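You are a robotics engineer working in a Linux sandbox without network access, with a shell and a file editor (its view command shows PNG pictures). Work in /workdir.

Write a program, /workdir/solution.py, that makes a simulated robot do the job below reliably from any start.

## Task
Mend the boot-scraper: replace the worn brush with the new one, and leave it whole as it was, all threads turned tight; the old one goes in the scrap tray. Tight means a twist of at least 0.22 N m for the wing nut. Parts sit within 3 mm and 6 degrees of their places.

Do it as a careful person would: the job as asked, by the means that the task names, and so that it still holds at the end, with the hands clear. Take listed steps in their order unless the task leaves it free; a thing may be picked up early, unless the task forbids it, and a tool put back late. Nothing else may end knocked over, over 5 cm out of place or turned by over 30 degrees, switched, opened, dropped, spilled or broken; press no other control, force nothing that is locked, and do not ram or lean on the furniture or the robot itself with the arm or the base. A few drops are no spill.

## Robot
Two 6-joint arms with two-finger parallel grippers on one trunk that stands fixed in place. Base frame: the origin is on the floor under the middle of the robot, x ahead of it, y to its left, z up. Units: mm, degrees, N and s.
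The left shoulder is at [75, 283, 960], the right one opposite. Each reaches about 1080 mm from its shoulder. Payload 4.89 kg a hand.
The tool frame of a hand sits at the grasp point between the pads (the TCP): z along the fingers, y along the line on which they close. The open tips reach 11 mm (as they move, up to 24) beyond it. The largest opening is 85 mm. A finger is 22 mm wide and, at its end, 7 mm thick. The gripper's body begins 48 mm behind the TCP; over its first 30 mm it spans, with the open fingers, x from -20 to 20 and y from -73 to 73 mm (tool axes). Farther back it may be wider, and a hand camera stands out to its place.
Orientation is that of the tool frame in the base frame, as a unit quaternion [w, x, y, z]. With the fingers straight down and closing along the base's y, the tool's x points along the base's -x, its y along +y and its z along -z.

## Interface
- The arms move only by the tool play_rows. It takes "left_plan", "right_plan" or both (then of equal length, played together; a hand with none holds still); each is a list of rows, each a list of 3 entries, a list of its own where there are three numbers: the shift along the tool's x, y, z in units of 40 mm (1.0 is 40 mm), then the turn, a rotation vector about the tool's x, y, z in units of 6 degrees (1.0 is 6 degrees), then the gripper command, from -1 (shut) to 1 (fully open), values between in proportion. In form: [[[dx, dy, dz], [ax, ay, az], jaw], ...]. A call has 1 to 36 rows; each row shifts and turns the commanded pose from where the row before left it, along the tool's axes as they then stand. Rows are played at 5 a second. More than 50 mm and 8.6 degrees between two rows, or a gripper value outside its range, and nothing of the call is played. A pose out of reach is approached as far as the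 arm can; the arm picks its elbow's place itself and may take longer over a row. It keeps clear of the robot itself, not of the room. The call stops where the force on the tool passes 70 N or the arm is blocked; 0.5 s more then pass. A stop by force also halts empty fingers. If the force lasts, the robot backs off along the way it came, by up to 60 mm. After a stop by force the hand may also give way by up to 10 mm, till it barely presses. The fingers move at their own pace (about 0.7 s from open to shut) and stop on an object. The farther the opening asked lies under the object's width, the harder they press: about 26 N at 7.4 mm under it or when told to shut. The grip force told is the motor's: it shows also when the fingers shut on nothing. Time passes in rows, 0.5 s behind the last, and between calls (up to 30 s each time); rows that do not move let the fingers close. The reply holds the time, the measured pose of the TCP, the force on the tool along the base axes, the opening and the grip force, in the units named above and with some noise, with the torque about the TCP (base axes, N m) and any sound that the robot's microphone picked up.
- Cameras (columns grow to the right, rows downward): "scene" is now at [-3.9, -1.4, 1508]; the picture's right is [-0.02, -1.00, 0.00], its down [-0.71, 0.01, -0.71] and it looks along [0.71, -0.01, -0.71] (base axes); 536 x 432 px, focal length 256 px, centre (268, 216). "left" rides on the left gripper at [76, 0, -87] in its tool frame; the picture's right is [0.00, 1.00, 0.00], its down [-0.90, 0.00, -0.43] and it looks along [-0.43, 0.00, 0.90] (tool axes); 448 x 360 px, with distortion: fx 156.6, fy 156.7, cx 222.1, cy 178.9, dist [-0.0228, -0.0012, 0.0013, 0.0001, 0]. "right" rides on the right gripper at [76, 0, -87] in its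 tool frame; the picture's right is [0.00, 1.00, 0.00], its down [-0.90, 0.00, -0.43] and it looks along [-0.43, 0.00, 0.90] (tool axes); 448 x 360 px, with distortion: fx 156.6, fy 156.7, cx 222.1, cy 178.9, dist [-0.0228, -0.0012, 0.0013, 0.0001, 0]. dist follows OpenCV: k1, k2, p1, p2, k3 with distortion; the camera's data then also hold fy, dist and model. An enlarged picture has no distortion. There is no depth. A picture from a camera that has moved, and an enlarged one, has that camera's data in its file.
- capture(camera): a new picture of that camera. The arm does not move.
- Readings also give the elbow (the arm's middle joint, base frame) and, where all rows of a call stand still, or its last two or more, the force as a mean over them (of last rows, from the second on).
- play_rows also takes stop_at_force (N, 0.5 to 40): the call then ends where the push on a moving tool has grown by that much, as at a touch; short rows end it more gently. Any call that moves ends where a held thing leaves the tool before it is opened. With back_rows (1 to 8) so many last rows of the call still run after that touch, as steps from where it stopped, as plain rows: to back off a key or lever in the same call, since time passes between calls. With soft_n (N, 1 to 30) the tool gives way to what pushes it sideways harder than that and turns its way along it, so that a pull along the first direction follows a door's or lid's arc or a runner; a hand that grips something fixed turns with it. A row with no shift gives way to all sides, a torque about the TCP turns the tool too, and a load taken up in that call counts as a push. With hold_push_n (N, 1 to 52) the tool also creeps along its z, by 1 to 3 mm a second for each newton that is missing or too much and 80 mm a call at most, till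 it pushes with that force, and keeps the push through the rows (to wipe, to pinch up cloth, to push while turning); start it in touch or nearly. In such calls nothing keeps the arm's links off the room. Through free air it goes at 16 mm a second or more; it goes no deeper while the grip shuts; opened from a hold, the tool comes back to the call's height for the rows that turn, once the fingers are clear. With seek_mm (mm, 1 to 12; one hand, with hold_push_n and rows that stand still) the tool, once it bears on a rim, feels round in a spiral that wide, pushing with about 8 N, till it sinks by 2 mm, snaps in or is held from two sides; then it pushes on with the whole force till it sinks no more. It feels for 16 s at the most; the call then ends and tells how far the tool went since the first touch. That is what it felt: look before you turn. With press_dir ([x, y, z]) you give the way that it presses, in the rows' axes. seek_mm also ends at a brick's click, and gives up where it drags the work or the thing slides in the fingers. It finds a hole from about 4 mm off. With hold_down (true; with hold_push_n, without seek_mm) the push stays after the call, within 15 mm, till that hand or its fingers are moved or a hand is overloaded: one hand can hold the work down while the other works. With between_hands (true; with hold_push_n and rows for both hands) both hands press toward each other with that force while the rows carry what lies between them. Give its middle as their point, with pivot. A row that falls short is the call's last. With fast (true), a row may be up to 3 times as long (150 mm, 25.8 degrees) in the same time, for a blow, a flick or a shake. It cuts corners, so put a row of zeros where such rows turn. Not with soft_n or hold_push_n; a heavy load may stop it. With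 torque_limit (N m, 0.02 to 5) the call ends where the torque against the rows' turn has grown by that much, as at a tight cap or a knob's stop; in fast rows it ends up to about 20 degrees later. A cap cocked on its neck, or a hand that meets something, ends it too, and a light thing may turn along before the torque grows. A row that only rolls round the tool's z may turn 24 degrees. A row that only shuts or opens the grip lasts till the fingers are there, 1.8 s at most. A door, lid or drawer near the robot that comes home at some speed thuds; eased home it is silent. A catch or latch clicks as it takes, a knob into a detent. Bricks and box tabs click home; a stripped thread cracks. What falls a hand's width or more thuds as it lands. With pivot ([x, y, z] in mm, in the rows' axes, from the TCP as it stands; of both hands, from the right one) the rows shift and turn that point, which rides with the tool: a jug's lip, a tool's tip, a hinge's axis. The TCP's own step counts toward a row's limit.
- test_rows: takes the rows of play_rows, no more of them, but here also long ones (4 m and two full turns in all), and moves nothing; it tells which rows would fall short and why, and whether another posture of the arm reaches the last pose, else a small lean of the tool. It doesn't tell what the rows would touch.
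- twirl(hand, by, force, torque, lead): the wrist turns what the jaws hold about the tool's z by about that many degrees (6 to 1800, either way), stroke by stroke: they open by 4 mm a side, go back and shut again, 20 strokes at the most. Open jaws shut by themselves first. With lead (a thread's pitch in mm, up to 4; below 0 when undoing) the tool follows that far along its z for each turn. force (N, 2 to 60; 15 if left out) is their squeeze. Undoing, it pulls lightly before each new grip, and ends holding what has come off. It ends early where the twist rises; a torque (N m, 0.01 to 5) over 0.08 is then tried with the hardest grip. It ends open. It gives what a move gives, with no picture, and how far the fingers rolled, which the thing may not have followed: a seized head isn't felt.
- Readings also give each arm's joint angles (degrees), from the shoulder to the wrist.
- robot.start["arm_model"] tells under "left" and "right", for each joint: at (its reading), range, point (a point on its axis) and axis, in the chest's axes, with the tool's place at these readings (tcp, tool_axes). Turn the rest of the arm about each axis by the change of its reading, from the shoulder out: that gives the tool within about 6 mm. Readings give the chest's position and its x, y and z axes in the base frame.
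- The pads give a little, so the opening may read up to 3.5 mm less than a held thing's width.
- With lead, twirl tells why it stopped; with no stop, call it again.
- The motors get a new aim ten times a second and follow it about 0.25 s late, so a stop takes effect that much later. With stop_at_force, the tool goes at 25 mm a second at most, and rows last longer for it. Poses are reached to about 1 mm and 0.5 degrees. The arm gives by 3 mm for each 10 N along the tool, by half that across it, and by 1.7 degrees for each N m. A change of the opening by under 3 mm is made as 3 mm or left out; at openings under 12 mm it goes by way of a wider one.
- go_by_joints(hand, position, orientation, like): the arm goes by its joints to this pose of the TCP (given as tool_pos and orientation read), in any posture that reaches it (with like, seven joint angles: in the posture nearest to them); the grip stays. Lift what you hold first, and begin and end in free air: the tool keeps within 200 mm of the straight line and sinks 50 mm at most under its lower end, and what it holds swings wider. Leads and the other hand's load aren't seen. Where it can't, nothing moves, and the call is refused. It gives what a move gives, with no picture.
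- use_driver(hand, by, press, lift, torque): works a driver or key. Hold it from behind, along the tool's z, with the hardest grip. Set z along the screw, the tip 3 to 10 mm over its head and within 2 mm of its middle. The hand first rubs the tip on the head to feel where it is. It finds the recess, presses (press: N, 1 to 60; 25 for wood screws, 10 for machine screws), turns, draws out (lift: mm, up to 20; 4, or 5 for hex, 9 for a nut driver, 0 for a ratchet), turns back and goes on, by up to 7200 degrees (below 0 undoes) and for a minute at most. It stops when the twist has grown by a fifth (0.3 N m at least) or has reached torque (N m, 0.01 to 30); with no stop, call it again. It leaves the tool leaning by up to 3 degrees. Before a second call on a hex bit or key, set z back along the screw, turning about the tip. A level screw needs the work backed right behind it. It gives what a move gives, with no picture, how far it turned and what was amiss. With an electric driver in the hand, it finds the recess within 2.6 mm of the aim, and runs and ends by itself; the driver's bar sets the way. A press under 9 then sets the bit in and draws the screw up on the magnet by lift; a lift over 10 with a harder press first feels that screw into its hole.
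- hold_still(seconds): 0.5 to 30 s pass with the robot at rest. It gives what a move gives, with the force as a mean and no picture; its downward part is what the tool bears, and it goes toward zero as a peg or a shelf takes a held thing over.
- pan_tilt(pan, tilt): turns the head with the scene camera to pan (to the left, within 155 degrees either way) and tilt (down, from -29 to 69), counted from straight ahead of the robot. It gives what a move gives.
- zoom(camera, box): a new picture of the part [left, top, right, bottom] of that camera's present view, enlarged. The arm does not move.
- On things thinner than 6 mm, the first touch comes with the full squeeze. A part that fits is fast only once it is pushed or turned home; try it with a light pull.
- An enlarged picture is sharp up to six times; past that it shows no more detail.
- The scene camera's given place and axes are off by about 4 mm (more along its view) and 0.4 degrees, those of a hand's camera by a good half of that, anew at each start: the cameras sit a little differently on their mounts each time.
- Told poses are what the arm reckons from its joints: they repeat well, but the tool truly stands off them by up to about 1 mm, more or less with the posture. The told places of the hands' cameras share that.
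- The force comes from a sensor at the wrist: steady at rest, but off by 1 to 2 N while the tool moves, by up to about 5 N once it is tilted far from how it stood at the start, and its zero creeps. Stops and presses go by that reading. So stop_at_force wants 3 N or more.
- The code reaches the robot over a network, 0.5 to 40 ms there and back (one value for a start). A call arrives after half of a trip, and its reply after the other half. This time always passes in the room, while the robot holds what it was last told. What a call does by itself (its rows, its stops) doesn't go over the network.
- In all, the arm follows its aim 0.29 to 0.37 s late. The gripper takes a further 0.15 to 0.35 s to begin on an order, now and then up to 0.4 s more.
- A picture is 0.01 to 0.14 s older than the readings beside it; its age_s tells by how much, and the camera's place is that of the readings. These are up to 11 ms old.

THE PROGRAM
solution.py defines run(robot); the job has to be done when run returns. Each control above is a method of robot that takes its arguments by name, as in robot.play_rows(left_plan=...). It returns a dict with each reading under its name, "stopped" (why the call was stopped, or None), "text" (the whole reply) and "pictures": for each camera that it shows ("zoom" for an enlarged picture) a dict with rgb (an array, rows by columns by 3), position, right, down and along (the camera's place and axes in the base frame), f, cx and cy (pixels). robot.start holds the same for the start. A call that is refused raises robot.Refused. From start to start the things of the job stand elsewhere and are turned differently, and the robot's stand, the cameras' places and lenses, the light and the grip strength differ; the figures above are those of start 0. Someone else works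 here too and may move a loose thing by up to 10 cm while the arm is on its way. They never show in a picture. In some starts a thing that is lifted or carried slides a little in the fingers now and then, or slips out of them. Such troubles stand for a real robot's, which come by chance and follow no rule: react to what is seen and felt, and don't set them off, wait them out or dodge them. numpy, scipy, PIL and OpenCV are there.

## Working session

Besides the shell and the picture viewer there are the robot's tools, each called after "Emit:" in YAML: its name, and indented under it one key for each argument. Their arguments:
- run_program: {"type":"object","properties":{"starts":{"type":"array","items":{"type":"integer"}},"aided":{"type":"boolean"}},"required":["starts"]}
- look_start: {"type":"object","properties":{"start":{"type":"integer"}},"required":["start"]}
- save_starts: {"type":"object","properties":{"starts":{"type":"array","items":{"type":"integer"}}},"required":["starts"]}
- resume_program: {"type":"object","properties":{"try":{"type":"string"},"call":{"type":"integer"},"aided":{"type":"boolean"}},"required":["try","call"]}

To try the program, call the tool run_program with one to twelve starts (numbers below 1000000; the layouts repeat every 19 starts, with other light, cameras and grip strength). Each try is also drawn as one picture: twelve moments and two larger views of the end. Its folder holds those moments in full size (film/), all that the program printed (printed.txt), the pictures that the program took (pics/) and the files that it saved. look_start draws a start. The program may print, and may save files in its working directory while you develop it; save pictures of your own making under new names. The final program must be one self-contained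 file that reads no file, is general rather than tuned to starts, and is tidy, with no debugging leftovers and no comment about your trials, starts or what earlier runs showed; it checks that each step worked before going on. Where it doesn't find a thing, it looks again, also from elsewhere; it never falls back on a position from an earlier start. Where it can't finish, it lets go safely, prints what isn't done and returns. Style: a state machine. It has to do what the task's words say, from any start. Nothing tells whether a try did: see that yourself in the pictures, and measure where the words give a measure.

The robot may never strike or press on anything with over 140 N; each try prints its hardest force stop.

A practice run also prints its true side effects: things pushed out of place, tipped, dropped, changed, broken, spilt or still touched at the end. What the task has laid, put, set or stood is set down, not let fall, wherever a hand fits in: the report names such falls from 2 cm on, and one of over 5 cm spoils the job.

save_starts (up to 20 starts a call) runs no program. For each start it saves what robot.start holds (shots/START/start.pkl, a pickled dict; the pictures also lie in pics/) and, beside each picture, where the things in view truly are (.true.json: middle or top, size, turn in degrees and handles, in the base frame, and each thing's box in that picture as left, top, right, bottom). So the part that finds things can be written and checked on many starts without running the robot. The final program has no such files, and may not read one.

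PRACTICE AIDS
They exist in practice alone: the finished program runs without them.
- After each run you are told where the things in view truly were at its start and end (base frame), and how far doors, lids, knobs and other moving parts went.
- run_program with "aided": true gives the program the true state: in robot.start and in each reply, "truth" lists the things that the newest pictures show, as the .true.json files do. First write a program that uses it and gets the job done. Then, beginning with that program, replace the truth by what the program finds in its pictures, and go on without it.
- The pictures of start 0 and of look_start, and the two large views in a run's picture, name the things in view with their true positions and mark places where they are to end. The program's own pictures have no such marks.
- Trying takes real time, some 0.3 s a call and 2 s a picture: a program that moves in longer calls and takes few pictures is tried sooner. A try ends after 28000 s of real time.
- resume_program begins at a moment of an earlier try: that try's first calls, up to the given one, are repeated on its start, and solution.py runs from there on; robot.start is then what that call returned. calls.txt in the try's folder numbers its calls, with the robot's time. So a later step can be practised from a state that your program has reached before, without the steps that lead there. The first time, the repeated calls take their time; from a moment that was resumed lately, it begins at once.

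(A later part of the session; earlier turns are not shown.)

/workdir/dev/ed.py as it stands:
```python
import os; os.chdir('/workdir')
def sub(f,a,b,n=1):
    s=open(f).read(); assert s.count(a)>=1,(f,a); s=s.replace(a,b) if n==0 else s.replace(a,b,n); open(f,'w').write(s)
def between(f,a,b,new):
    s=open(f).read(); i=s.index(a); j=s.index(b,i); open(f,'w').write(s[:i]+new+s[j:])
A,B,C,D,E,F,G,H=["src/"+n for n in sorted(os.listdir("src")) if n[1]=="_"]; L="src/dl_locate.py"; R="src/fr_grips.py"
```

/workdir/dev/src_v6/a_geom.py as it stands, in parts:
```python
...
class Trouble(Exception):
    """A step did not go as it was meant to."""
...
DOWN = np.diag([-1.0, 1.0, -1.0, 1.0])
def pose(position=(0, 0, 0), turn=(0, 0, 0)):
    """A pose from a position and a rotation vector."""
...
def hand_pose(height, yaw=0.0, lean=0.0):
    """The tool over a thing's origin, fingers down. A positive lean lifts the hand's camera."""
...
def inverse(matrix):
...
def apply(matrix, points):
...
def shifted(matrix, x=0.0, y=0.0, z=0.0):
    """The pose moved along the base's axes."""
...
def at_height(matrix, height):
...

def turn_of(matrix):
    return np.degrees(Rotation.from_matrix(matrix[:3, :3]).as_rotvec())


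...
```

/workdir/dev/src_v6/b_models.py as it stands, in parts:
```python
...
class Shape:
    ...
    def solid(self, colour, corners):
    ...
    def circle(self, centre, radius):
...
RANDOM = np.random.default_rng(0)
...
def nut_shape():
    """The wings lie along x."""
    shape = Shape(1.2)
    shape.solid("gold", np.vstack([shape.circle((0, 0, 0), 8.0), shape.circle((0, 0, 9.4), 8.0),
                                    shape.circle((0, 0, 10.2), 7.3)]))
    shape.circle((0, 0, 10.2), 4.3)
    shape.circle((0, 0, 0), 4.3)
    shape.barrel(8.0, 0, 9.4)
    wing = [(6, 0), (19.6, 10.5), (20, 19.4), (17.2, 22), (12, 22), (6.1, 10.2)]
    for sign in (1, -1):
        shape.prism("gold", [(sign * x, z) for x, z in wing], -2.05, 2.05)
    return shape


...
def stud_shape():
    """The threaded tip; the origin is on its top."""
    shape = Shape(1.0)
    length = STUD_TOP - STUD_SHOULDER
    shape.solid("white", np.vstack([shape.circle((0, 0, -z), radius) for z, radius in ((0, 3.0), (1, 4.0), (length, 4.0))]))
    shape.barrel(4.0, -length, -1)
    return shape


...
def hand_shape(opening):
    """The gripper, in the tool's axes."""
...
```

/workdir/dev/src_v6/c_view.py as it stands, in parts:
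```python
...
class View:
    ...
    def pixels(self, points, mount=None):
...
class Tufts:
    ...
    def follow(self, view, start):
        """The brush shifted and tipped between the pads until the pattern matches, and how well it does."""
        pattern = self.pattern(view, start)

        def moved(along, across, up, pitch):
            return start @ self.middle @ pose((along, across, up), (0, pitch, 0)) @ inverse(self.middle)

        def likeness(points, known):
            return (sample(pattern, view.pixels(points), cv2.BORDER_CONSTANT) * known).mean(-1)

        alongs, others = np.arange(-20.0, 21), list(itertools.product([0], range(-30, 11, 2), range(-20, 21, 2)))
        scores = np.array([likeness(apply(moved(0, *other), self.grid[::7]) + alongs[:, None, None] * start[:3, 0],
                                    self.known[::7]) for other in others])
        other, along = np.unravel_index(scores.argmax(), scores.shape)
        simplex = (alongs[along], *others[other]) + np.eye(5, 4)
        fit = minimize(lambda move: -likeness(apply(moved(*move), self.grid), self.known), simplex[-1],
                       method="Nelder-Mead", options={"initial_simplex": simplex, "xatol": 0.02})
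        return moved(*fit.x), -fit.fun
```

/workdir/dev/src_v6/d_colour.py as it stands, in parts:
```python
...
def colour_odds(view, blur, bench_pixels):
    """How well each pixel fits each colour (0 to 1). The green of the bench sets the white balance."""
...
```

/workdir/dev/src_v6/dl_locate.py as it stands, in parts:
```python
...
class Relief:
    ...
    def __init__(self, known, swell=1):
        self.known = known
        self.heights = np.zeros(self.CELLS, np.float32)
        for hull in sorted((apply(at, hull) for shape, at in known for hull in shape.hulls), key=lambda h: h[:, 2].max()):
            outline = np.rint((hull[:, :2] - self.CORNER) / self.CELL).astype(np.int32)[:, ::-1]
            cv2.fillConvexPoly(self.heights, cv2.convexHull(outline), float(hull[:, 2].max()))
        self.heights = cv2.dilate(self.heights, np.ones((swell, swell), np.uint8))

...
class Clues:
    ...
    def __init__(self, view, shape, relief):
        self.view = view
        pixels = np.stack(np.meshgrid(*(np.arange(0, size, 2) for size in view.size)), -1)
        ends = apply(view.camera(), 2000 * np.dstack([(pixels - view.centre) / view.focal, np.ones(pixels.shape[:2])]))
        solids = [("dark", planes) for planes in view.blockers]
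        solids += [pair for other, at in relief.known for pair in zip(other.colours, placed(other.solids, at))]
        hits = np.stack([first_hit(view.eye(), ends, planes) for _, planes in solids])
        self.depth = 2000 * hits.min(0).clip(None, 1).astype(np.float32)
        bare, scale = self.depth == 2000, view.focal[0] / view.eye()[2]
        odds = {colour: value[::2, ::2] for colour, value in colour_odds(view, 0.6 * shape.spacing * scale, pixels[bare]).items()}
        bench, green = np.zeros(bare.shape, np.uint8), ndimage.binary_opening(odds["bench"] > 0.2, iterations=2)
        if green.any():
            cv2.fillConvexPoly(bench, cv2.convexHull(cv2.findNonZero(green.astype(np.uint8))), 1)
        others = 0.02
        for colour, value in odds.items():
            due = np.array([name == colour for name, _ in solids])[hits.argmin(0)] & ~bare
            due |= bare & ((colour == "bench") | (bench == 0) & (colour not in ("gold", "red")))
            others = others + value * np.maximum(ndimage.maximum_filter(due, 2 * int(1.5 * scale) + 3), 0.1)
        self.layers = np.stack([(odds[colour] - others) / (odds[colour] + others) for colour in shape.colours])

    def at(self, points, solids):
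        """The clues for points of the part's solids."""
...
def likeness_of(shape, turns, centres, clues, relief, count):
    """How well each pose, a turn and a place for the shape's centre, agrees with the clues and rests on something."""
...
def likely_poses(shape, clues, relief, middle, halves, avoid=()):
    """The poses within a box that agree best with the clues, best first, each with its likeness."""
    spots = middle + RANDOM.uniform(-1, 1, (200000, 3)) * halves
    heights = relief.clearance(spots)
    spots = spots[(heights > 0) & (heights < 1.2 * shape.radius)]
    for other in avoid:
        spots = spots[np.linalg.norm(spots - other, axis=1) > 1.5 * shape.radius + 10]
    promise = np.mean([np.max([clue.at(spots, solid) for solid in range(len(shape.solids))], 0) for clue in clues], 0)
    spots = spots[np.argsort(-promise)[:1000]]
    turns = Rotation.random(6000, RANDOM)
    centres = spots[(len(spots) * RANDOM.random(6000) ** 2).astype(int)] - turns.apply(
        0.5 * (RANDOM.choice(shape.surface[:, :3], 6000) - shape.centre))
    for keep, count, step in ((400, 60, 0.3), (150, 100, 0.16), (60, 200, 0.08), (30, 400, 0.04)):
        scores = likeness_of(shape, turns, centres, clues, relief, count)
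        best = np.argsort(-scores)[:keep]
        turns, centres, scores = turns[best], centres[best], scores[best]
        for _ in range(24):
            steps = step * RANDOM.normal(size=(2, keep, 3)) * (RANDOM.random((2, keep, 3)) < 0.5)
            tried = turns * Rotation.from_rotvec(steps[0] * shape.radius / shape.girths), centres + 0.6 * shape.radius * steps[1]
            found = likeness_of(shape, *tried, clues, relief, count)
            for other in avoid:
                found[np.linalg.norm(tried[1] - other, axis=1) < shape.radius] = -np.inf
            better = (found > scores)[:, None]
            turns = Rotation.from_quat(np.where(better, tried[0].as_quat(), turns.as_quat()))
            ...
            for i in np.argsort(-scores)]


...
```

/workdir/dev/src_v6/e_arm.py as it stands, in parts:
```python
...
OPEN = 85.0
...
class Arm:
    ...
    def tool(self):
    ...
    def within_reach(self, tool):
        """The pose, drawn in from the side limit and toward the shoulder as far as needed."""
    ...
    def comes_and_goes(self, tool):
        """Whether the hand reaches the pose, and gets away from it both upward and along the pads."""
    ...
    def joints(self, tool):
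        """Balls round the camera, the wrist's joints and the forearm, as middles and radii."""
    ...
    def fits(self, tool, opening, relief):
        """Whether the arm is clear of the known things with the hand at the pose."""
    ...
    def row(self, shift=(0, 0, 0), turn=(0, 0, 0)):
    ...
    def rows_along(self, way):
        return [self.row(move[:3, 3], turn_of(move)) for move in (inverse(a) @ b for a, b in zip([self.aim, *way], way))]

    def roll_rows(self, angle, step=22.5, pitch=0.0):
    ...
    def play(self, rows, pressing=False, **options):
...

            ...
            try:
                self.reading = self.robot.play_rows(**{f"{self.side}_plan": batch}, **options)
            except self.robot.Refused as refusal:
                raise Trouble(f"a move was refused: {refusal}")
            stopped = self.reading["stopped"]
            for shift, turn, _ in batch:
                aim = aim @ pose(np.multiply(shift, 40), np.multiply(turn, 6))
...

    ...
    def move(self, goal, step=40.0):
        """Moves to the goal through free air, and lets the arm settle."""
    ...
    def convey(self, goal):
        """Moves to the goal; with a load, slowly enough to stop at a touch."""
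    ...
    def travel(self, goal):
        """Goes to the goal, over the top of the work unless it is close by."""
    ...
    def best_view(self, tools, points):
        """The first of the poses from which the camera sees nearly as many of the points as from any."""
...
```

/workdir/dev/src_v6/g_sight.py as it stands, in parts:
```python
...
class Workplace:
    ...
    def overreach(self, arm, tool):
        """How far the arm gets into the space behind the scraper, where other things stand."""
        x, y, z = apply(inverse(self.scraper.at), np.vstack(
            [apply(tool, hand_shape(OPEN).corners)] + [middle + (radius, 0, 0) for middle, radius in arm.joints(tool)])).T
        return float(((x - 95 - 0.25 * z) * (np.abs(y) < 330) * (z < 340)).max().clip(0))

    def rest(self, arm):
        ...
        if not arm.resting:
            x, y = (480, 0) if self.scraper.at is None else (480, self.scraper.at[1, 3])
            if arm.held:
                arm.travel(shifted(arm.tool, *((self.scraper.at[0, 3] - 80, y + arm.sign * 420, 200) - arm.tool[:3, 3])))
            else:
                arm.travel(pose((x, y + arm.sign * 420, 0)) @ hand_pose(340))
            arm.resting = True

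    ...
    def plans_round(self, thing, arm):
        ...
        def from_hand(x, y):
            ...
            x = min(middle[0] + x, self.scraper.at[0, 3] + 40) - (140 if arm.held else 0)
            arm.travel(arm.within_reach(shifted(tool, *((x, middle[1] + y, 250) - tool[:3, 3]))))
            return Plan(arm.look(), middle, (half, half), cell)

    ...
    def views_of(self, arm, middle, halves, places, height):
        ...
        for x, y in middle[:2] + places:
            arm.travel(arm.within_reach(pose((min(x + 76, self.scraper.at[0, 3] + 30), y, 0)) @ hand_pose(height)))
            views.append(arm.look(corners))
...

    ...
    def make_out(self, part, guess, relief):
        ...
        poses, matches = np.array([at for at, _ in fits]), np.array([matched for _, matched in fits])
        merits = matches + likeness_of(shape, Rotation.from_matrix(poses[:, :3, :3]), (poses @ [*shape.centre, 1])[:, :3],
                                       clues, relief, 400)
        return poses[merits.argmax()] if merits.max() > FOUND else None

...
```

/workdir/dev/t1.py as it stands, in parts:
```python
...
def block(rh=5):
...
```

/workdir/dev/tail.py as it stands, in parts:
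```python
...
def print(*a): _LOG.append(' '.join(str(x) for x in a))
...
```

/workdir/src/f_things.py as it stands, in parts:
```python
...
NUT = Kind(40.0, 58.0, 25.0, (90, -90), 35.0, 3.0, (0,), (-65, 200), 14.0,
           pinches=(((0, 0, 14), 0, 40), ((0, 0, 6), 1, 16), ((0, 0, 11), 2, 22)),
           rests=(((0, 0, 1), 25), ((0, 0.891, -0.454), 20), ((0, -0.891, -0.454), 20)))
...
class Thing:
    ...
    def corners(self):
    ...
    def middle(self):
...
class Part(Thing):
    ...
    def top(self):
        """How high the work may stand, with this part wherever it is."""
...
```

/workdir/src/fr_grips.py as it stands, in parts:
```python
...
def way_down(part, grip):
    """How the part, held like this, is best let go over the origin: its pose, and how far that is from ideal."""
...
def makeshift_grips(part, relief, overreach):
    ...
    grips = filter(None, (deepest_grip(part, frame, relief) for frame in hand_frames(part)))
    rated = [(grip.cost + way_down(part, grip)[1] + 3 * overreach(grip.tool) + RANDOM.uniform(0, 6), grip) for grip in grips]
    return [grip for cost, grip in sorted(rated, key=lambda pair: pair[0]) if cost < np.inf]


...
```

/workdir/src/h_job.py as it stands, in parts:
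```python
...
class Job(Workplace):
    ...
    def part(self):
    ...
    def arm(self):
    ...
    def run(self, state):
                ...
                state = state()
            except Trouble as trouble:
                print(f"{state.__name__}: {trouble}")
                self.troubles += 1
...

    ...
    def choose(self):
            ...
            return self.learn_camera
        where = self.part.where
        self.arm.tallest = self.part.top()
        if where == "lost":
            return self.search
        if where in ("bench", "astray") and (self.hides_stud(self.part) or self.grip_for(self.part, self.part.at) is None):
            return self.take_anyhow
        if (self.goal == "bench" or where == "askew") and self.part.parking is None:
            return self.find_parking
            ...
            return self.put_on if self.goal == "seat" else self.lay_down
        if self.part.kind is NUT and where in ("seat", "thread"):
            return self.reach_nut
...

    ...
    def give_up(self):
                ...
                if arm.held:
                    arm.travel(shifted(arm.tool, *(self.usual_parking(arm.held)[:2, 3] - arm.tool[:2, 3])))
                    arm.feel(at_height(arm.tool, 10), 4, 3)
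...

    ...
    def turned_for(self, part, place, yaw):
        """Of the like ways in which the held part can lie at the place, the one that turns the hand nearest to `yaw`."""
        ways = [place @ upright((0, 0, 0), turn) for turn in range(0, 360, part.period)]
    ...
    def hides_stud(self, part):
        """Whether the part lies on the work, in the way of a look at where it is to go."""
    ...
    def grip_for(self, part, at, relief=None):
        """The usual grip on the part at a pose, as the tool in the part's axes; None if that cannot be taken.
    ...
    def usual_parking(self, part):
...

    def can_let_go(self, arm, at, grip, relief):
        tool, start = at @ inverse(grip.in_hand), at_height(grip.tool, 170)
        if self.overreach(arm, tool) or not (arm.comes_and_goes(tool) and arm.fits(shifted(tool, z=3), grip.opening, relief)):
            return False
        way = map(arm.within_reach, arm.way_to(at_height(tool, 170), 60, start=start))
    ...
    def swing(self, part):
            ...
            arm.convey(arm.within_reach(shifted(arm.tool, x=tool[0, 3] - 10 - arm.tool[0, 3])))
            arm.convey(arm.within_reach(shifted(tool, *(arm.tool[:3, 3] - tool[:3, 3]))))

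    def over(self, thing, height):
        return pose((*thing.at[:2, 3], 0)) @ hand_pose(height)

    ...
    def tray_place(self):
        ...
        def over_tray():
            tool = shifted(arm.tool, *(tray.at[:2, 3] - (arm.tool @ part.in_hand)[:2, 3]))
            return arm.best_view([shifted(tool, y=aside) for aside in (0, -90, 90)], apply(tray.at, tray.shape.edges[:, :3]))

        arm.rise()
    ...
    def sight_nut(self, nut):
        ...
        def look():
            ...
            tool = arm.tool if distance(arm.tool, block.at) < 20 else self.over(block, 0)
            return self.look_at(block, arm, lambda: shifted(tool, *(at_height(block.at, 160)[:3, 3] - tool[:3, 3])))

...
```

```bash
cd /workdir && grep -n "shifted(.*\*(" src/*.py | cut -c1-190; python3 - <<'E'
import sys; sys.path.insert(0,'dev')
from ed import *
sub(A,'''def turn_of(matrix):''','''def at_point(matrix, point):
    """The pose moved to a point; given only x and y, it keeps its height."""
    return shifted(matrix, *(point - matrix[:len(point), 3]))


def turn_of(matrix):''')
sub(B,'''    shape.solid("white", np.vstack([shape.circle((0, 0, -z), radius) for z, radius in ((0, 3.0), (1, 4.0), (length, 4.0))]))
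''','''    rings = [shape.circle((0, 0, -depth), radius) for depth, radius in ((0, 3.0), (1, 4.0), (length, 4.0))]
    shape.solid("white", np.vstack(rings))
''')
sub(B,'''    shape.solid("gold", np.vstack([shape.circle((0, 0, 0), 8.0), shape.circle((0, 0, 9.4), 8.0),
                                    shape.circle((0, 0, 10.2), 7.3)]))
''','''    rings = [shape.circle((0, 0, height), radius) for height, radius in ((0, 8.0), (9.4, 8.0), (10.2, 7.3))]
    shape.solid("gold", np.vstack(rings))
''')
sub(L,'''        for hull in sorted((apply(at, hull) for shape, at in known for hull in shape.hulls), key=lambda h: h[:, 2].max()):
''','''        hulls = [apply(at, hull) for shape, at in known for hull in shape.hulls]
        for hull in sorted(hulls, key=lambda corners: corners[:, 2].max()):
''')
sub(L,'''        odds = {colour: value[::2, ::2] for colour, value in colour_odds(view, 0.6 * shape.spacing * scale, pixels[bare]).items()}
''','''        odds = colour_odds(view, 0.6 * shape.spacing * scale, pixels[bare])
        odds = {colour: value[::2, ::2] for colour, value in odds.items()}
''')
sub(L,'''            tried = turns * Rotation.from_rotvec(steps[0] * shape.radius / shape.girths), centres + 0.6 * shape.radius * steps[1]
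''','''            tried = (turns * Rotation.from_rotvec(steps[0] * shape.radius / shape.girths),
                     centres + 0.6 * shape.radius * steps[1])
''')
sub(E,'''        return [self.row(move[:3, 3], turn_of(move)) for move in (inverse(a) @ b for a, b in zip([self.aim, *way], way))]
''','''        moves = [inverse(a) @ b for a, b in zip([self.aim, *way], way)]
        return [self.row(move[:3, 3], turn_of(move)) for move in moves]
''')
sub(E,'''            try:
                self.reading = self.robot.play_rows(**{f"{self.side}_plan": batch}, **options)
            except self.robot.Refused as refusal:
                raise Trouble(f"a move was refused: {refusal}")
''','''            self.reading = self.robot.play_rows(**{f"{self.side}_plan": batch}, **options)
''')
sub(H,'''            except Trouble as trouble:
                print(f"{state.__name__}''','''            except (Trouble, self.robot.Refused) as trouble:
                print(f"{state.__name__}''')
sub(H,'''            except Trouble as trouble:
                print(f"give_up''','''            except (Trouble, self.robot.Refused) as trouble:
                print(f"give_up''')
sub(R,'''    rated = [(grip.cost + way_down(part, grip)[1] + 3 * overreach(grip.tool) + RANDOM.uniform(0, 6), grip) for grip in grips]
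''','''    rated = [(grip.cost + way_down(part, grip)[1] + 3 * overreach(grip.tool) + RANDOM.uniform(0, 6), grip)
             for grip in grips]
''')
sub(G,'''        x, y, z = apply(inverse(self.scraper.at), np.vstack(
            [apply(tool, hand_shape(OPEN).corners)] + [middle + (radius, 0, 0) for middle, radius in arm.joints(tool)])).T
''','''        joints = [middle + (radius, 0, 0) for middle, radius in arm.joints(tool)]
        x, y, z = apply(inverse(self.scraper.at), np.vstack([apply(tool, hand_shape(OPEN).corners), *joints])).T
''')
sub(G,'''            x, y = (480, 0) if self.scraper.at is None else (480, self.scraper.at[1, 3])
            if arm.held:
                arm.travel(shifted(arm.tool, *((self.scraper.at[0, 3] - 80, y + arm.sign * 420, 200) - arm.tool[:3, 3])))
            else:
                arm.travel(pose((x, y + arm.sign * 420, 0)) @ hand_pose(340))
''','''            y = arm.sign * 420 + (0 if self.scraper.at is None else self.scraper.at[1, 3])
            if arm.held:
                arm.travel(at_point(arm.tool, (self.scraper.at[0, 3] - 80, y, 200)))
            else:
                arm.travel(at_point(DOWN, (480, y, 340)))
''')
sub(G,'''arm.travel(arm.within_reach(shifted(tool, *((x, middle[1] + y, 250) - tool[:3, 3]))))''','''arm.travel(arm.within_reach(at_point(tool, (x, middle[1] + y, 250))))''')
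sub(G,'''arm.travel(arm.within_reach(pose((min(x + 76, self.scraper.at[0, 3] + 30), y, 0)) @ hand_pose(height)))''','''arm.travel(arm.within_reach(at_point(DOWN, (min(x + 76, self.scraper.at[0, 3] + 30), y, height))))''')
sub(G,'''        merits = matches + likeness_of(shape, Rotation.from_matrix(poses[:, :3, :3]), (poses @ [*shape.centre, 1])[:, :3],
                                       clues, relief, 400)
''','''        turns, centres = Rotation.from_matrix(poses[:, :3, :3]), (poses @ [*shape.centre, 1])[:, :3]
        merits = matches + likeness_of(shape, turns, centres, clues, relief, 400)
''')
sub(H,'''        where = self.part.where
        self.arm.tallest = self.part.top()
''','''        part, where = self.part, self.part.where
        self.arm.tallest = part.top()
''')
sub(H,"(self.hides_stud(self.part) or self.grip_for(self.part, self.part.at) is None)","(self.hides_stud(part) or self.grip_for(part, part.at) is None)")
sub(H,'''where == "askew") and self.part.parking is None''','''where == "askew") and part.parking is None''')
sub(H,'''if self.part.kind is NUT and where in''','''if part.kind is NUT and where in''')
sub(H,"Of the like ways in which the held part can lie at the place, the one that turns the hand nearest to `yaw`.","Of the like ways in which the held part can lie at the place, the one with the hand nearest to `yaw`.")
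sub(H,'''        if self.overreach(arm, tool) or not (arm.comes_and_goes(tool) and arm.fits(shifted(tool, z=3), grip.opening, relief)):
''','''        fits = arm.comes_and_goes(tool) and arm.fits(shifted(tool, z=3), grip.opening, relief)
        if not fits or self.overreach(arm, tool):
''')
sub(H,'''    def can_let_go(self, arm, at, grip, relief):
''','''    def can_let_go(self, arm, at, grip, relief):
        """Whether the hand gets a part in that grip to the pose, and has room to open there."""
''')
sub(H,'''            return arm.best_view([shifted(tool, y=aside) for aside in (0, -90, 90)], apply(tray.at, tray.shape.edges[:, :3]))
''','''            rim = apply(tray.at, tray.shape.edges[:, :3])
            return arm.best_view([shifted(tool, y=aside) for aside in (0, -90, 90)], rim)
''')
sub(H,"arm.travel(shifted(arm.tool, *(self.usual_parking(arm.held)[:2, 3] - arm.tool[:2, 3])))","arm.travel(at_point(arm.tool, self.usual_parking(arm.held)[:2, 3]))")
sub(H,"arm.convey(arm.within_reach(shifted(tool, *(arm.tool[:3, 3] - tool[:3, 3]))))","arm.convey(arm.within_reach(at_point(tool, arm.tool[:3, 3])))")
sub(H,"lambda: shifted(tool, *(at_height(block.at, 160)[:3, 3] - tool[:3, 3])))","lambda: at_point(tool, (*block.at[:2, 3], 160)))")
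sub(H,"return pose((*thing.at[:2, 3], 0)) @ hand_pose(height)","return at_point(DOWN, (*thing.at[:2, 3], height))")
sub(C,'''        alongs, others = np.arange(-20.0, 21), list(itertools.product([0], range(-30, 11, 2), range(-20, 21, 2)))
''','''        alongs = np.arange(-20.0, 21)
        others = [(0, up, pitch) for up in range(-30, 11, 2) for pitch in range(-20, 21, 2)]
''')
E
python3 dev/build.py final; awk 'length>120{print FILENAME":"FNR": "$0}' src/*.py; sed -n 70,140p dev/tail.py
```

```text
src/e_arm.py:83:            tool = shifted(tool, *(-3 * wrist[:2] / np.hypot(*wrist[:2])))
src/e_arm.py:261:        return self.within_reach(shifted(tool, *(point[:2] + ahead * backward + aside[:2] - camera)))
src/g_sight.py:32:        self.scraper.at = shifted(self.scraper.at, *(at[:2, 3] - self.stud(side)[:2, 3]))
src/g_sight.py:62:                arm.travel(shifted(arm.tool, *((self.scraper.at[0, 3] - 80, y + arm.sign * 420, 200) - arm.tool[:3, 3])))
src/g_sight.py:90:            arm.travel(arm.within_reach(shifted(tool, *((x, middle[1] + y, 250) - tool[:3, 3]))))
src/g_sight.py:260:            block.at = shifted(places[0], *((places[2][:3, 3] - places[0][:3, 3]) / 2))
src/h_job.py:324:                    arm.travel(shifted(arm.tool, *(self.usual_parking(arm.held)[:2, 3] - arm.tool[:2, 3])))
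src/h_job.py:524:            arm.convey(arm.within_reach(shifted(tool, *(arm.tool[:3, 3] - tool[:3, 3]))))
src/h_job.py:565:            tool = shifted(arm.tool, *(tray.at[:2, 3] - (arm.tool @ part.in_hand)[:2, 3]))
src/h_job.py:579:            return self.look_at(block, arm, lambda: shifted(tool, *(at_height(block.at, 160)[:3, 3] - tool[:3, 3])))
2099 lines
    return pickle.dumps(dict(state=state.__name__, calls=_DEV['calls'], left=len(job.agenda), things=[sp(t) for t in things],
        arms=[dict(opening=a.opening, bench=a.bench, mount=a.mount.copy(), calibrated=a.calibrated, resting=a.resting, held=a.held and things.index(a.held)) if not a.held else dict(opening=a.opening, bench=a.bench, mount=a.mount.copy(), calibrated=a.calibrated, resting=a.resting, held=things.index(a.held)) for a in job.arms],
        start=_DEV['start']))
def _slim(start):
    s = {k: v for k, v in start.items() if k not in ('truth', 'text')}
    s['pictures'] = {c: {k: (np.zeros_like(v) if k == 'rgb' else v) for k, v in p.items()} for c, p in start['pictures'].items()}
    return zlib.compress(pickle.dumps(s))
def run(robot):
    px = _Proxy(robot); snaps = {}
    if RESUME:
        sn = pickle.loads(base64.b64decode(RESUME)); now = robot.start
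        _DEV['start'] = sn['start']; px.start = pickle.loads(zlib.decompress(sn['start'])); job = Job(px)
        things = [job.scraper, job.tray, job.worn, job.new, *job.blocks.values(), *job.nuts.values()]
        for t, d in zip(things, sn['things']):
            t.__dict__.update(d)
            if d.get('gripd'): t.grip = Grip(**d['gripd'])
            if d.get('tuftsd'): t.tufts = Tufts.__new__(Tufts); t.tufts.__dict__.update(d['tuftsd'])
        if 'left_tool_pos' not in now: now = robot.hold_still(seconds=0.5); sn['calls'] += 1
        for a, d in zip(job.arms, sn['arms']):
            a.mount[:] = d.pop('mount'); h = d.pop('held'); a.held = None if h is None else things[h]; a.__dict__.update(d); a.reading = now
        for a in job.arms: a.side_limit = a.sign * job.scraper.at[1, 3] + SIDE_ROOM
        job.agenda = job.agenda[len(job.agenda) - sn['left']:]; _DEV['calls'] = sn['calls']; first = sn['state']
    else:
        _DEV['start'] = _slim(robot.start); job = Job(px); first = 'survey'
    def traced(name):
        f = getattr(job, name)
        def g():
            print(f"STATE {name} call {_DEV['calls']} t{_DEV['clock']} {job.agenda[0][0].name + '>' + job.agenda[0][1] if job.agenda else ''} cpu {time.process_time():.0f}")
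            snaps.setdefault(_DEV['calls'], _snapshot(job, g))
            if STOP and STOP(job, name): return None
            return f()
        g.__name__ = name; return g
    for name in STATES: setattr(job, name, traced(name))
    try: job.run(getattr(job, first))
    except Exception: print(traceback.format_exc())
    finally:
        pickle.dump(dict(fits=_DEV["fits"], snaps=snaps), open("dev.pkl", "wb")); open("log.txt", "w").write("\n".join(_LOG) + "\n")
        builtins.print("\n".join([l for l in _LOG if not l.startswith(("  #", "FIT", "COL", "STATE", "PROBE", "DROP"))][-22:]))
```

Emit:
run_program:
  starts: [34,35,36,37,38,39,40,41,42,43,44,45]

```text
start 34: the program ran to its end; ended at 1071 s after 588 calls; force stops 0; side effects: none; picture: runs/024_start34/film.png
truly, at the start (base frame, mm): new brush middle [821.0, -299.0, 761.0], turned 84.0 degrees; side brush middle [785.0, 93.0, 805.0], turned -90.0 degrees; side brush middle [785.0, -93.0, 805.0], turned 90.0 degrees; wing nut middle [785.0, 105.0, 851.0], turned -90.0 degrees; wing nut middle [785.0, -105.0, 851.0], turned -90.0 degrees; worn brush middle [785.0, 0.0, 773.0], turned -90.0 degrees; boots scrap top [805.0, 300.0, 744.0], turned 0.0 degrees; scrap tray middle [805.0, 300.0, 755.0], turned 0.0 degrees
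truly, at the end (base frame, mm): new brush middle [789.0, 2.0, 773.0], turned 89.0 degrees; side brush middle [790.0, 96.0, 805.0], turned -91.0 degrees; side brush middle [787.0, -91.0, 805.0], turned 89.0 degrees; wing nut middle [789.0, 108.0, 851.0], turned -72.0 degrees; wing nut middle [786.0, -102.0, 851.0], turned 112.0 degrees; worn brush middle [808.0, 300.0, 765.0], turned 180.0 degrees; boots scrap top [805.0, 300.0, 744.0], turned 0.0 degrees
pick_up: the left wing nut is not where it was left
screw_on: the fingers did not get the left wing nut
The left wing nut is tight: 0.48 N m.
The right wing nut is tight: 0.46 N m.
Done: the new brush is in, both wing nuts are tight and the worn brush is in the scrap tray.

start 35: the program ran to its end; ended at 1050 s after 566 calls; force stops 0; side effects: none; picture: runs/024_start35/film.png
truly, at the start (base frame, mm): new brush middle [772.0, -332.0, 761.0], turned 178.0 degrees; side brush middle [785.0, -7.0, 805.0], turned -90.0 degrees; side brush middle [785.0, -193.0, 805.0], turned 90.0 degrees; wing nut middle [785.0, 5.0, 851.0], turned -90.0 degrees; wing nut middle [785.0, -205.0, 851.0], turned -90.0 degrees; worn brush middle [785.0, -100.0, 773.0], turned -90.0 degrees; boots scrap top [805.0, 200.0, 744.0], turned 0.0 degrees; scrap tray middle [805.0, 200.0, 755.0], turned 0.0 degrees; boot-scraper base middle [772.0, -100.0, 793.0], turned -90.0 degrees
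truly, at the end (base frame, mm): new brush middle [785.0, -99.0, 773.0], turned 90.0 degrees; side brush middle [785.0, -5.0, 805.0], turned -89.0 degrees; side brush middle [785.0, -191.0, 805.0], turned 90.0 degrees; wing nut middle [784.0, 7.0, 851.0], turned 115.0 degrees; wing nut middle [784.0, -203.0, 851.0], turned -146.0 degrees; worn brush middle [807.0, 203.0, 765.0], turned -180.0 degrees; boots scrap top [805.0, 200.0, 744.0], turned 0.0 degrees
The left wing nut is tight: 0.41 N m.
The right wing nut is tight: 0.45 N m.
Done: the new brush is in, both wing nuts are tight and the worn brush is in the scrap tray.

start 36: the program ran to its end; ended at 1062 s after 597 calls; force stops 0; side effects: none; picture: runs/024_start36/film.png
truly, at the start (base frame, mm): new brush middle [865.0, -232.0, 761.0], turned -159.0 degrees; side brush middle [785.0, 93.0, 805.0], turned -90.0 degrees; side brush middle [785.0, -93.0, 805.0], turned 90.0 degrees; wing nut middle [785.0, 105.0, 851.0], turned -90.0 degrees; wing nut middle [785.0, -105.0, 851.0], turned -90.0 degrees; worn brush middle [785.0, 0.0, 773.0], turned -90.0 degrees; boots scrap top [805.0, 300.0, 744.0], turned 0.0 degrees; scrap tray middle [805.0, 300.0, 755.0], turned 0.0 degrees
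truly, at the end (base frame, mm): new brush middle [785.0, -1.0, 773.0], turned 90.0 degrees; side brush middle [785.0, 93.0, 805.0], turned -90.0 degrees; side brush middle [784.0, -94.0, 805.0], turned 90.0 degrees; wing nut middle [784.0, 105.0, 851.0], turned -68.0 degrees; wing nut middle [784.0, -105.0, 851.0], turned -101.0 degrees; worn brush middle [807.0, 299.0, 765.0], turned -180.0 degrees; boots scrap top [805.0, 300.0, 744.0], turned 0.0 degrees
pick_up: the worn brush left the fingers
The left wing nut is tight: 0.43 N m.
The right wing nut is tight: 0.52 N m.
Done: the new brush is in, both wing nuts are tight and the worn brush is in the scrap tray.

start 37: the program ran to its end; ended at 1024 s after 558 calls; force stops 0; side effects: none; picture: runs/024_start37/film.png
truly, at the start (base frame, mm): new brush middle [811.0, -298.0, 761.0], turned -100.0 degrees; side brush middle [835.0, 93.0, 805.0], turned -90.0 degrees; side brush middle [835.0, -93.0, 805.0], turned 90.0 degrees; wing nut middle [835.0, 105.0, 851.0], turned -90.0 degrees; wing nut middle [835.0, -105.0, 851.0], turned -90.0 degrees; worn brush middle [835.0, 0.0, 773.0], turned -90.0 degrees; boots scrap top [855.0, 300.0, 744.0], turned 0.0 degrees; scrap tray middle [855.0, 300.0, 755.0], turned 0.0 degrees
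truly, at the end (base frame, mm): new brush middle [838.0, 0.0, 773.0], turned -91.0 degrees; side brush middle [840.0, 94.0, 805.0], turned -91.0 degrees; side brush middle [836.0, -93.0, 805.0], turned 90.0 degrees; wing nut middle [839.0, 106.0, 851.0], turned -75.0 degrees; wing nut middle [836.0, -104.0, 851.0], turned 114.0 degrees; worn brush middle [857.0, 301.0, 765.0], turned -179.0 degrees; boots scrap top [855.0, 300.0, 744.0], turned 0.0 degrees
The left wing nut is tight: 0.54 N m.
The right wing nut is tight: 0.42 N m.
Done: the new brush is in, both wing nuts are tight and the worn brush is in the scrap tray.

start 38: the program ran to its end; ended at 1072 s after 571 calls; force stops 0; side effects: none; picture: runs/024_start38/film.png
truly, at the start (base frame, mm): new brush middle [709.0, -288.0, 761.0], turned 103.0 degrees; side brush middle [785.0, 193.0, 805.0], turned -90.0 degrees; side brush middle [785.0, 7.0, 805.0], turned 90.0 degrees; wing nut middle [785.0, 205.0, 851.0], turned -90.0 degrees; wing nut middle [785.0, -5.0, 851.0], turned -90.0 degrees; worn brush middle [785.0, 100.0, 773.0], turned -90.0 degrees; boots scrap top [805.0, 400.0, 744.0], turned 0.0 degrees; scrap tray middle [805.0, 400.0, 755.0], turned 0.0 degrees
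truly, at the end (base frame, mm): new brush middle [785.0, 100.0, 773.0], turned 90.0 degrees; side brush middle [786.0, 193.0, 805.0], turned -90.0 degrees; side brush middle [785.0, 7.0, 805.0], turned 90.0 degrees; wing nut middle [785.0, 205.0, 851.0], turned 114.0 degrees; wing nut middle [785.0, -5.0, 851.0], turned -91.0 degrees; worn brush middle [807.0, 403.0, 765.0], turned -180.0 degrees; boots scrap top [805.0, 400.0, 744.0], turned 0.0 degrees
The left wing nut is tight: 0.42 N m.
The right wing nut is tight: 0.55 N m.
Done: the new brush is in, both wing nuts are tight and the worn brush is in the scrap tray.

start 39: the program ran to its end; ended at 1014 s after 560 calls; force stops 0; side effects: none; picture: runs/024_start39/film.png
truly, at the start (base frame, mm): new brush middle [894.0, -306.0, 761.0], turned 91.0 degrees; side brush middle [785.0, 43.0, 805.0], turned -90.0 degrees; side brush middle [785.0, -143.0, 805.0], turned 90.0 degrees; wing nut middle [785.0, 55.0, 851.0], turned -90.0 degrees; wing nut middle [785.0, -155.0, 851.0], turned -90.0 degrees; worn brush middle [785.0, -50.0, 773.0], turned -90.0 degrees; boots scrap top [805.0, 250.0, 744.0], turned 0.0 degrees
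truly, at the end (base frame, mm): new brush middle [786.0, -50.0, 773.0], turned 90.0 degrees; side brush middle [786.0, 44.0, 805.0], turned -90.0 degrees; side brush middle [785.0, -144.0, 805.0], turned 90.0 degrees; wing nut middle [785.0, 55.0, 851.0], turned -71.0 degrees; wing nut middle [785.0, -155.0, 851.0], turned 110.0 degrees; worn brush middle [807.0, 253.0, 765.0], turned -180.0 degrees; boots scrap top [805.0, 250.0, 744.0], turned 0.0 degrees
The left wing nut is tight: 0.47 N m.
The right wing nut is tight: 0.48 N m.
Done: the new brush is in, both wing nuts are tight and the worn brush is in the scrap tray.

start 40: the program ran to its end; ended at 1050 s after 565 calls; force stops 0; side effects: none; picture: runs/024_start40/film.png
truly, at the start (base frame, mm): new brush middle [755.0, -522.0, 761.0], turned -99.0 degrees; side brush middle [735.0, -7.0, 805.0], turned -90.0 degrees; side brush middle [735.0, -193.0, 805.0], turned 90.0 degrees; wing nut middle [735.0, 5.0, 851.0], turned -90.0 degrees; wing nut middle [735.0, -205.0, 851.0], turned -90.0 degrees; worn brush middle [735.0, -100.0, 773.0], turned -90.0 degrees; boots scrap top [755.0, 200.0, 744.0], turned 0.0 degrees; scrap tray middle [755.0, 200.0, 755.0], turned 0.0 degrees; boot-scraper base middle [722.0, -100.0, 793.0], turned -90.0 degrees
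truly, at the end (base frame, mm): new brush middle [735.0, -99.0, 773.0], turned -90.0 degrees; side brush middle [734.0, -6.0, 805.0], turned -90.0 degrees; side brush middle [735.0, -193.0, 805.0], turned 90.0 degrees; wing nut middle [734.0, 6.0, 851.0], turned -125.0 degrees; wing nut middle [734.0, -204.0, 851.0], turned -64.0 degrees; worn brush middle [757.0, 200.0, 765.0], turned -178.0 degrees; boots scrap top [755.0, 200.0, 744.0], turned 0.0 degrees; scrap tray middle [755.0, 200.0, 755.0], turned 0.0 degrees
The left wing nut is tight: 0.53 N m.
The right wing nut is tight: 0.38 N m.
Done: the new brush is in, both wing nuts are tight and the worn brush is in the scrap tray.

start 41: the program ran to its end; ended at 1254 s after 646 calls; force stops 0; side effects: none; picture: runs/024_start41/film.png
truly, at the start (base frame, mm): new brush middle [883.0, -195.0, 761.0], turned 176.0 degrees; side brush middle [885.0, 143.0, 805.0], turned -90.0 degrees; side brush middle [885.0, -43.0, 805.0], turned 90.0 degrees; wing nut middle [885.0, -55.0, 851.0], turned -90.0 degrees; worn brush middle [885.0, 50.0, 773.0], turned -90.0 degrees; boots scrap top [905.0, 350.0, 744.0], turned 0.0 degrees
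truly, at the end (base frame, mm): new brush middle [885.0, 50.0, 773.0], turned -90.0 degrees; side brush middle [885.0, 143.0, 805.0], turned -90.0 degrees; side brush middle [884.0, -43.0, 805.0], turned 90.0 degrees; wing nut middle [885.0, 155.0, 851.0], turned -70.0 degrees; wing nut middle [884.0, -55.0, 851.0], turned -74.0 degrees; worn brush middle [904.0, 352.0, 765.0], turned 180.0 degrees; boots scrap top [905.0, 350.0, 744.0], turned 0.0 degrees
take_anyhow: the fingers met something beside the new brush
slide_down: the right side brush does not go over a stud
The left wing nut is tight: 0.52 N m.
The right wing nut is tight: 0.51 N m.
Done: the new brush is in, both wing nuts are tight and the worn brush is in the scrap tray.

start 42: the program ran to its end; ended at 1018 s after 555 calls; force stops 0; side effects: none; picture: runs/024_start42/film.png
truly, at the start (base frame, mm): new brush middle [721.0, -276.0, 761.0], turned 24.0 degrees; side brush middle [685.0, 93.0, 805.0], turned -90.0 degrees; side brush middle [685.0, -93.0, 805.0], turned 90.0 degrees; wing nut middle [685.0, 105.0, 851.0], turned -90.0 degrees; wing nut middle [685.0, -105.0, 851.0], turned -90.0 degrees; worn brush middle [685.0, 0.0, 773.0], turned -90.0 degrees; boots scrap top [705.0, 300.0, 744.0], turned 0.0 degrees; scrap tray middle [705.0, 300.0, 755.0], turned 0.0 degrees; boot-scraper base middle [672.0, 0.0, 793.0], turned -90.0 degrees
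truly, at the end (base frame, mm): new brush middle [687.0, 1.0, 773.0], turned -90.0 degrees; side brush middle [688.0, 95.0, 805.0], turned -90.0 degrees; side brush middle [687.0, -91.0, 805.0], turned 90.0 degrees; wing nut middle [687.0, 107.0, 851.0], turned 114.0 degrees; wing nut middle [686.0, -103.0, 851.0], turned 113.0 degrees; worn brush middle [708.0, 302.0, 765.0], turned -180.0 degrees; boots scrap top [705.0, 300.0, 744.0], turned 0.0 degrees; scrap tray middle [705.0, 300.0, 755.0], turned 0.0 degrees
The left wing nut is tight: 0.39 N m.
The right wing nut is tight: 0.40 N m.
Done: the new brush is in, both wing nuts are tight and the worn brush is in the scrap tray.

start 43: the program ran to its end; ended at 881 s after 450 calls; force stops 0; side effects: none; picture: runs/024_start43/film.png
truly, at the start (base frame, mm): new brush middle [692.0, -373.0, 761.0], turned -13.0 degrees; side brush middle [735.0, -7.0, 805.0], turned -90.0 degrees; side brush middle [735.0, -193.0, 805.0], turned 90.0 degrees; wing nut middle [735.0, 5.0, 851.0], turned -90.0 degrees; wing nut middle [735.0, -205.0, 851.0], turned -90.0 degrees; worn brush middle [735.0, -100.0, 773.0], turned -90.0 degrees; boots scrap top [755.0, 200.0, 744.0], turned 0.0 degrees; scrap tray middle [755.0, 200.0, 755.0], turned 0.0 degrees
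truly, at the end (base frame, mm): new brush middle [692.0, -373.0, 761.0], turned -13.0 degrees; side brush middle [735.0, -6.0, 805.0], turned -90.0 degrees; side brush middle [735.0, -193.0, 805.0], turned 90.0 degrees; wing nut middle [670.0, 100.0, 751.0], turned 0.0 degrees; wing nut middle [672.0, -302.0, 747.0], turned 50.0 degrees; worn brush middle [735.0, -100.0, 773.0], turned -90.0 degrees; boots scrap top [755.0, 200.0, 744.0], turned 0.0 degrees; scrap tray middle [755.0, 200.0, 755.0], turned 0.0 degrees
lay_down: the right wing nut left the fingers
Not done: right wing nut to the bench; right side brush to the bench; left side brush to the bench; worn brush to the tray; new brush to the seat; right side brush to the seat; left side brush to the seat; left wing nut to the seat; right wing nut to the seat

start 44: the program ran to its end; ended at 1034 s after 566 calls; force stops 0; side effects: none; picture: runs/024_start44/film.png
truly, at the start (base frame, mm): new brush middle [811.0, -440.0, 761.0], turned -164.0 degrees; side brush middle [785.0, -7.0, 805.0], turned -90.0 degrees; side brush middle [785.0, -193.0, 805.0], turned 90.0 degrees; wing nut middle [785.0, 5.0, 851.0], turned -90.0 degrees; wing nut middle [785.0, -205.0, 851.0], turned -90.0 degrees; worn brush middle [785.0, -100.0, 773.0], turned -90.0 degrees; boots scrap top [805.0, 200.0, 744.0], turned 0.0 degrees; scrap tray middle [805.0, 200.0, 755.0], turned 0.0 degrees
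truly, at the end (base frame, mm): new brush middle [786.0, -100.0, 773.0], turned 90.0 degrees; side brush middle [786.0, -7.0, 805.0], turned -90.0 degrees; side brush middle [784.0, -194.0, 805.0], turned 90.0 degrees; wing nut middle [785.0, 5.0, 851.0], turned 108.0 degrees; wing nut middle [785.0, -205.0, 851.0], turned 104.0 degrees; worn brush middle [806.0, 203.0, 765.0], turned -180.0 degrees; boots scrap top [805.0, 200.0, 744.0], turned 0.0 degrees
The left wing nut is tight: 0.47 N m.
The right wing nut is tight: 0.49 N m.
Done: the new brush is in, both wing nuts are tight and the worn brush is in the scrap tray.

start 45: the program ran to its end; ended at 1050 s after 559 calls; force stops 0; side effects: none; picture: runs/024_start45/film.png
truly, at the start (base frame, mm): new brush middle [699.0, -292.0, 761.0], turned -92.0 degrees; side brush middle [685.0, 93.0, 805.0], turned -90.0 degrees; side brush middle [685.0, -93.0, 805.0], turned 90.0 degrees; wing nut middle [685.0, 105.0, 851.0], turned -90.0 degrees; wing nut middle [685.0, -105.0, 851.0], turned -90.0 degrees; worn brush middle [685.0, 0.0, 773.0], turned -90.0 degrees; boots scrap top [705.0, 300.0, 744.0], turned 0.0 degrees; scrap tray middle [705.0, 300.0, 755.0], turned 0.0 degrees; boot-scraper base middle [672.0, 0.0, 793.0], turned -90.0 degrees
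truly, at the end (base frame, mm): new brush middle [686.0, 0.0, 773.0], turned -90.0 degrees; side brush middle [685.0, 93.0, 805.0], turned -90.0 degrees; side brush middle [686.0, -94.0, 805.0], turned 90.0 degrees; wing nut middle [686.0, 105.0, 851.0], turned -70.0 degrees; wing nut middle [685.0, -105.0, 851.0], turned -86.0 degrees; worn brush middle [706.0, 303.0, 765.0], turned 180.0 degrees; boots scrap top [705.0, 300.0, 744.0], turned 0.0 degrees; scrap tray middle [705.0, 300.0, 755.0], turned 0.0 degrees
The left wing nut is tight: 0.45 N m.
The right wing nut is tight: 0.55 N m.
Done: the new brush is in, both wing nuts are tight and the worn brush is in the scrap tray.
```

```bash
cd /workdir; cp solution.py dev/final_024.py; ls runs/024_start43; wc -l runs/024_start43/calls.txt; sed -n 175,260p runs/024_start43/calls.txt | cut -c1-150
```

```text
calls.txt
film
film.png
pics
printed.txt
solution.py
450 runs/024_start43/calls.txt
175 311.5 s play_rows
176 312.9 s play_rows
177 314.4 s play_rows
178 316.9 s play_rows
179 318.5 s play_rows
180 320.8 s play_rows
181 322.2 s play_rows
182 323.8 s play_rows
183 326.3 s play_rows
184 327.8 s play_rows
185 330.2 s play_rows
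186 333.1 s play_rows
187 333.2 s zoom
188 334.7 s play_rows
189 334.8 s zoom
190 339.6 s play_rows
191 341.0 s play_rows
192 342.1 s play_rows
193 344.0 s play_rows
194 345.1 s play_rows
195 346.9 s play_rows
196 346.9 s zoom
197 349.0 s play_rows
198 349.0 s zoom
199 350.8 s play_rows
200 350.8 s zoom
201 353.3 s play_rows
202 353.3 s zoom
203 355.1 s play_rows
204 355.1 s zoom
205 356.8 s play_rows
206 356.8 s zoom
207 360.7 s play_rows
208 360.7 s capture
209 362.8 s play_rows
210 366.3 s play_rows
211 367.6 s play_rows
212 371.1 s play_rows
213 373.4 s play_rows
214 376.5 s play_rows
215 381.1 s play_rows
216 387.3 s play_rows
217 391.2 s play_rows
218 392.6 s play_rows
219 394.9 s play_rows
220 397.1 s play_rows
221 398.6 s play_rows
222 399.9 s play_rows
223 401.7 s play_rows
224 403.2 s play_rows
225 407.7 s play_rows
226 407.7 s zoom
227 409.9 s play_rows
228 409.9 s zoom
229 411.8 s play_rows
230 411.8 s zoom
231 414.7 s play_rows
232 414.7 s zoom
233 416.6 s play_rows
234 416.6 s zoom
235 418.6 s play_rows
236 418.6 s zoom
237 422.6 s play_rows
238 422.7 s capture
239 435.6 s play_rows
240 440.1 s play_rows
241 441.4 s play_rows
242 445.1 s play_rows
243 447.3 s play_rows
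244 450.5 s play_rows
245 451.8 s play_rows
246 453.1 s play_rows
247 455.4 s play_rows
248 456.7 s play_rows
249 458.0 s play_rows
250 459.4 s play_rows
251 460.9 s play_rows
252 462.4 s play_rows
253 466.9 s play_rows
254 466.9 s zoom
255 469.1 s play_rows
256 469.1 s zoom
257 471.0 s play_rows
258 471.1 s zoom
259 473.9 s play_rows
260 473.9 s zoom
```

View /workdir/runs/024_start43/film.png

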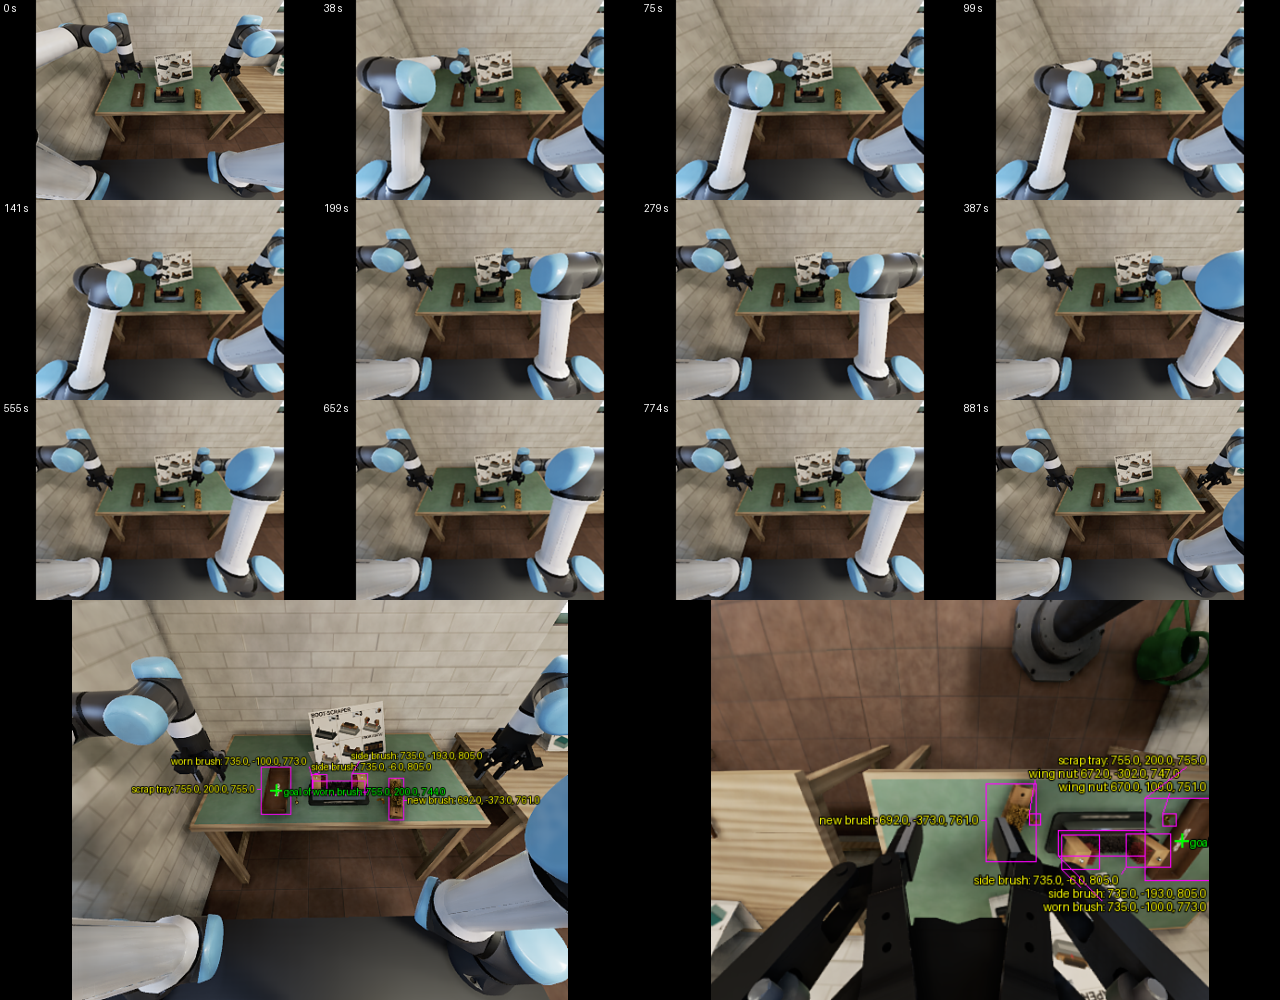

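```bash
cd /workdir && python3 dev/build.py
```

```text
2210 lines
```

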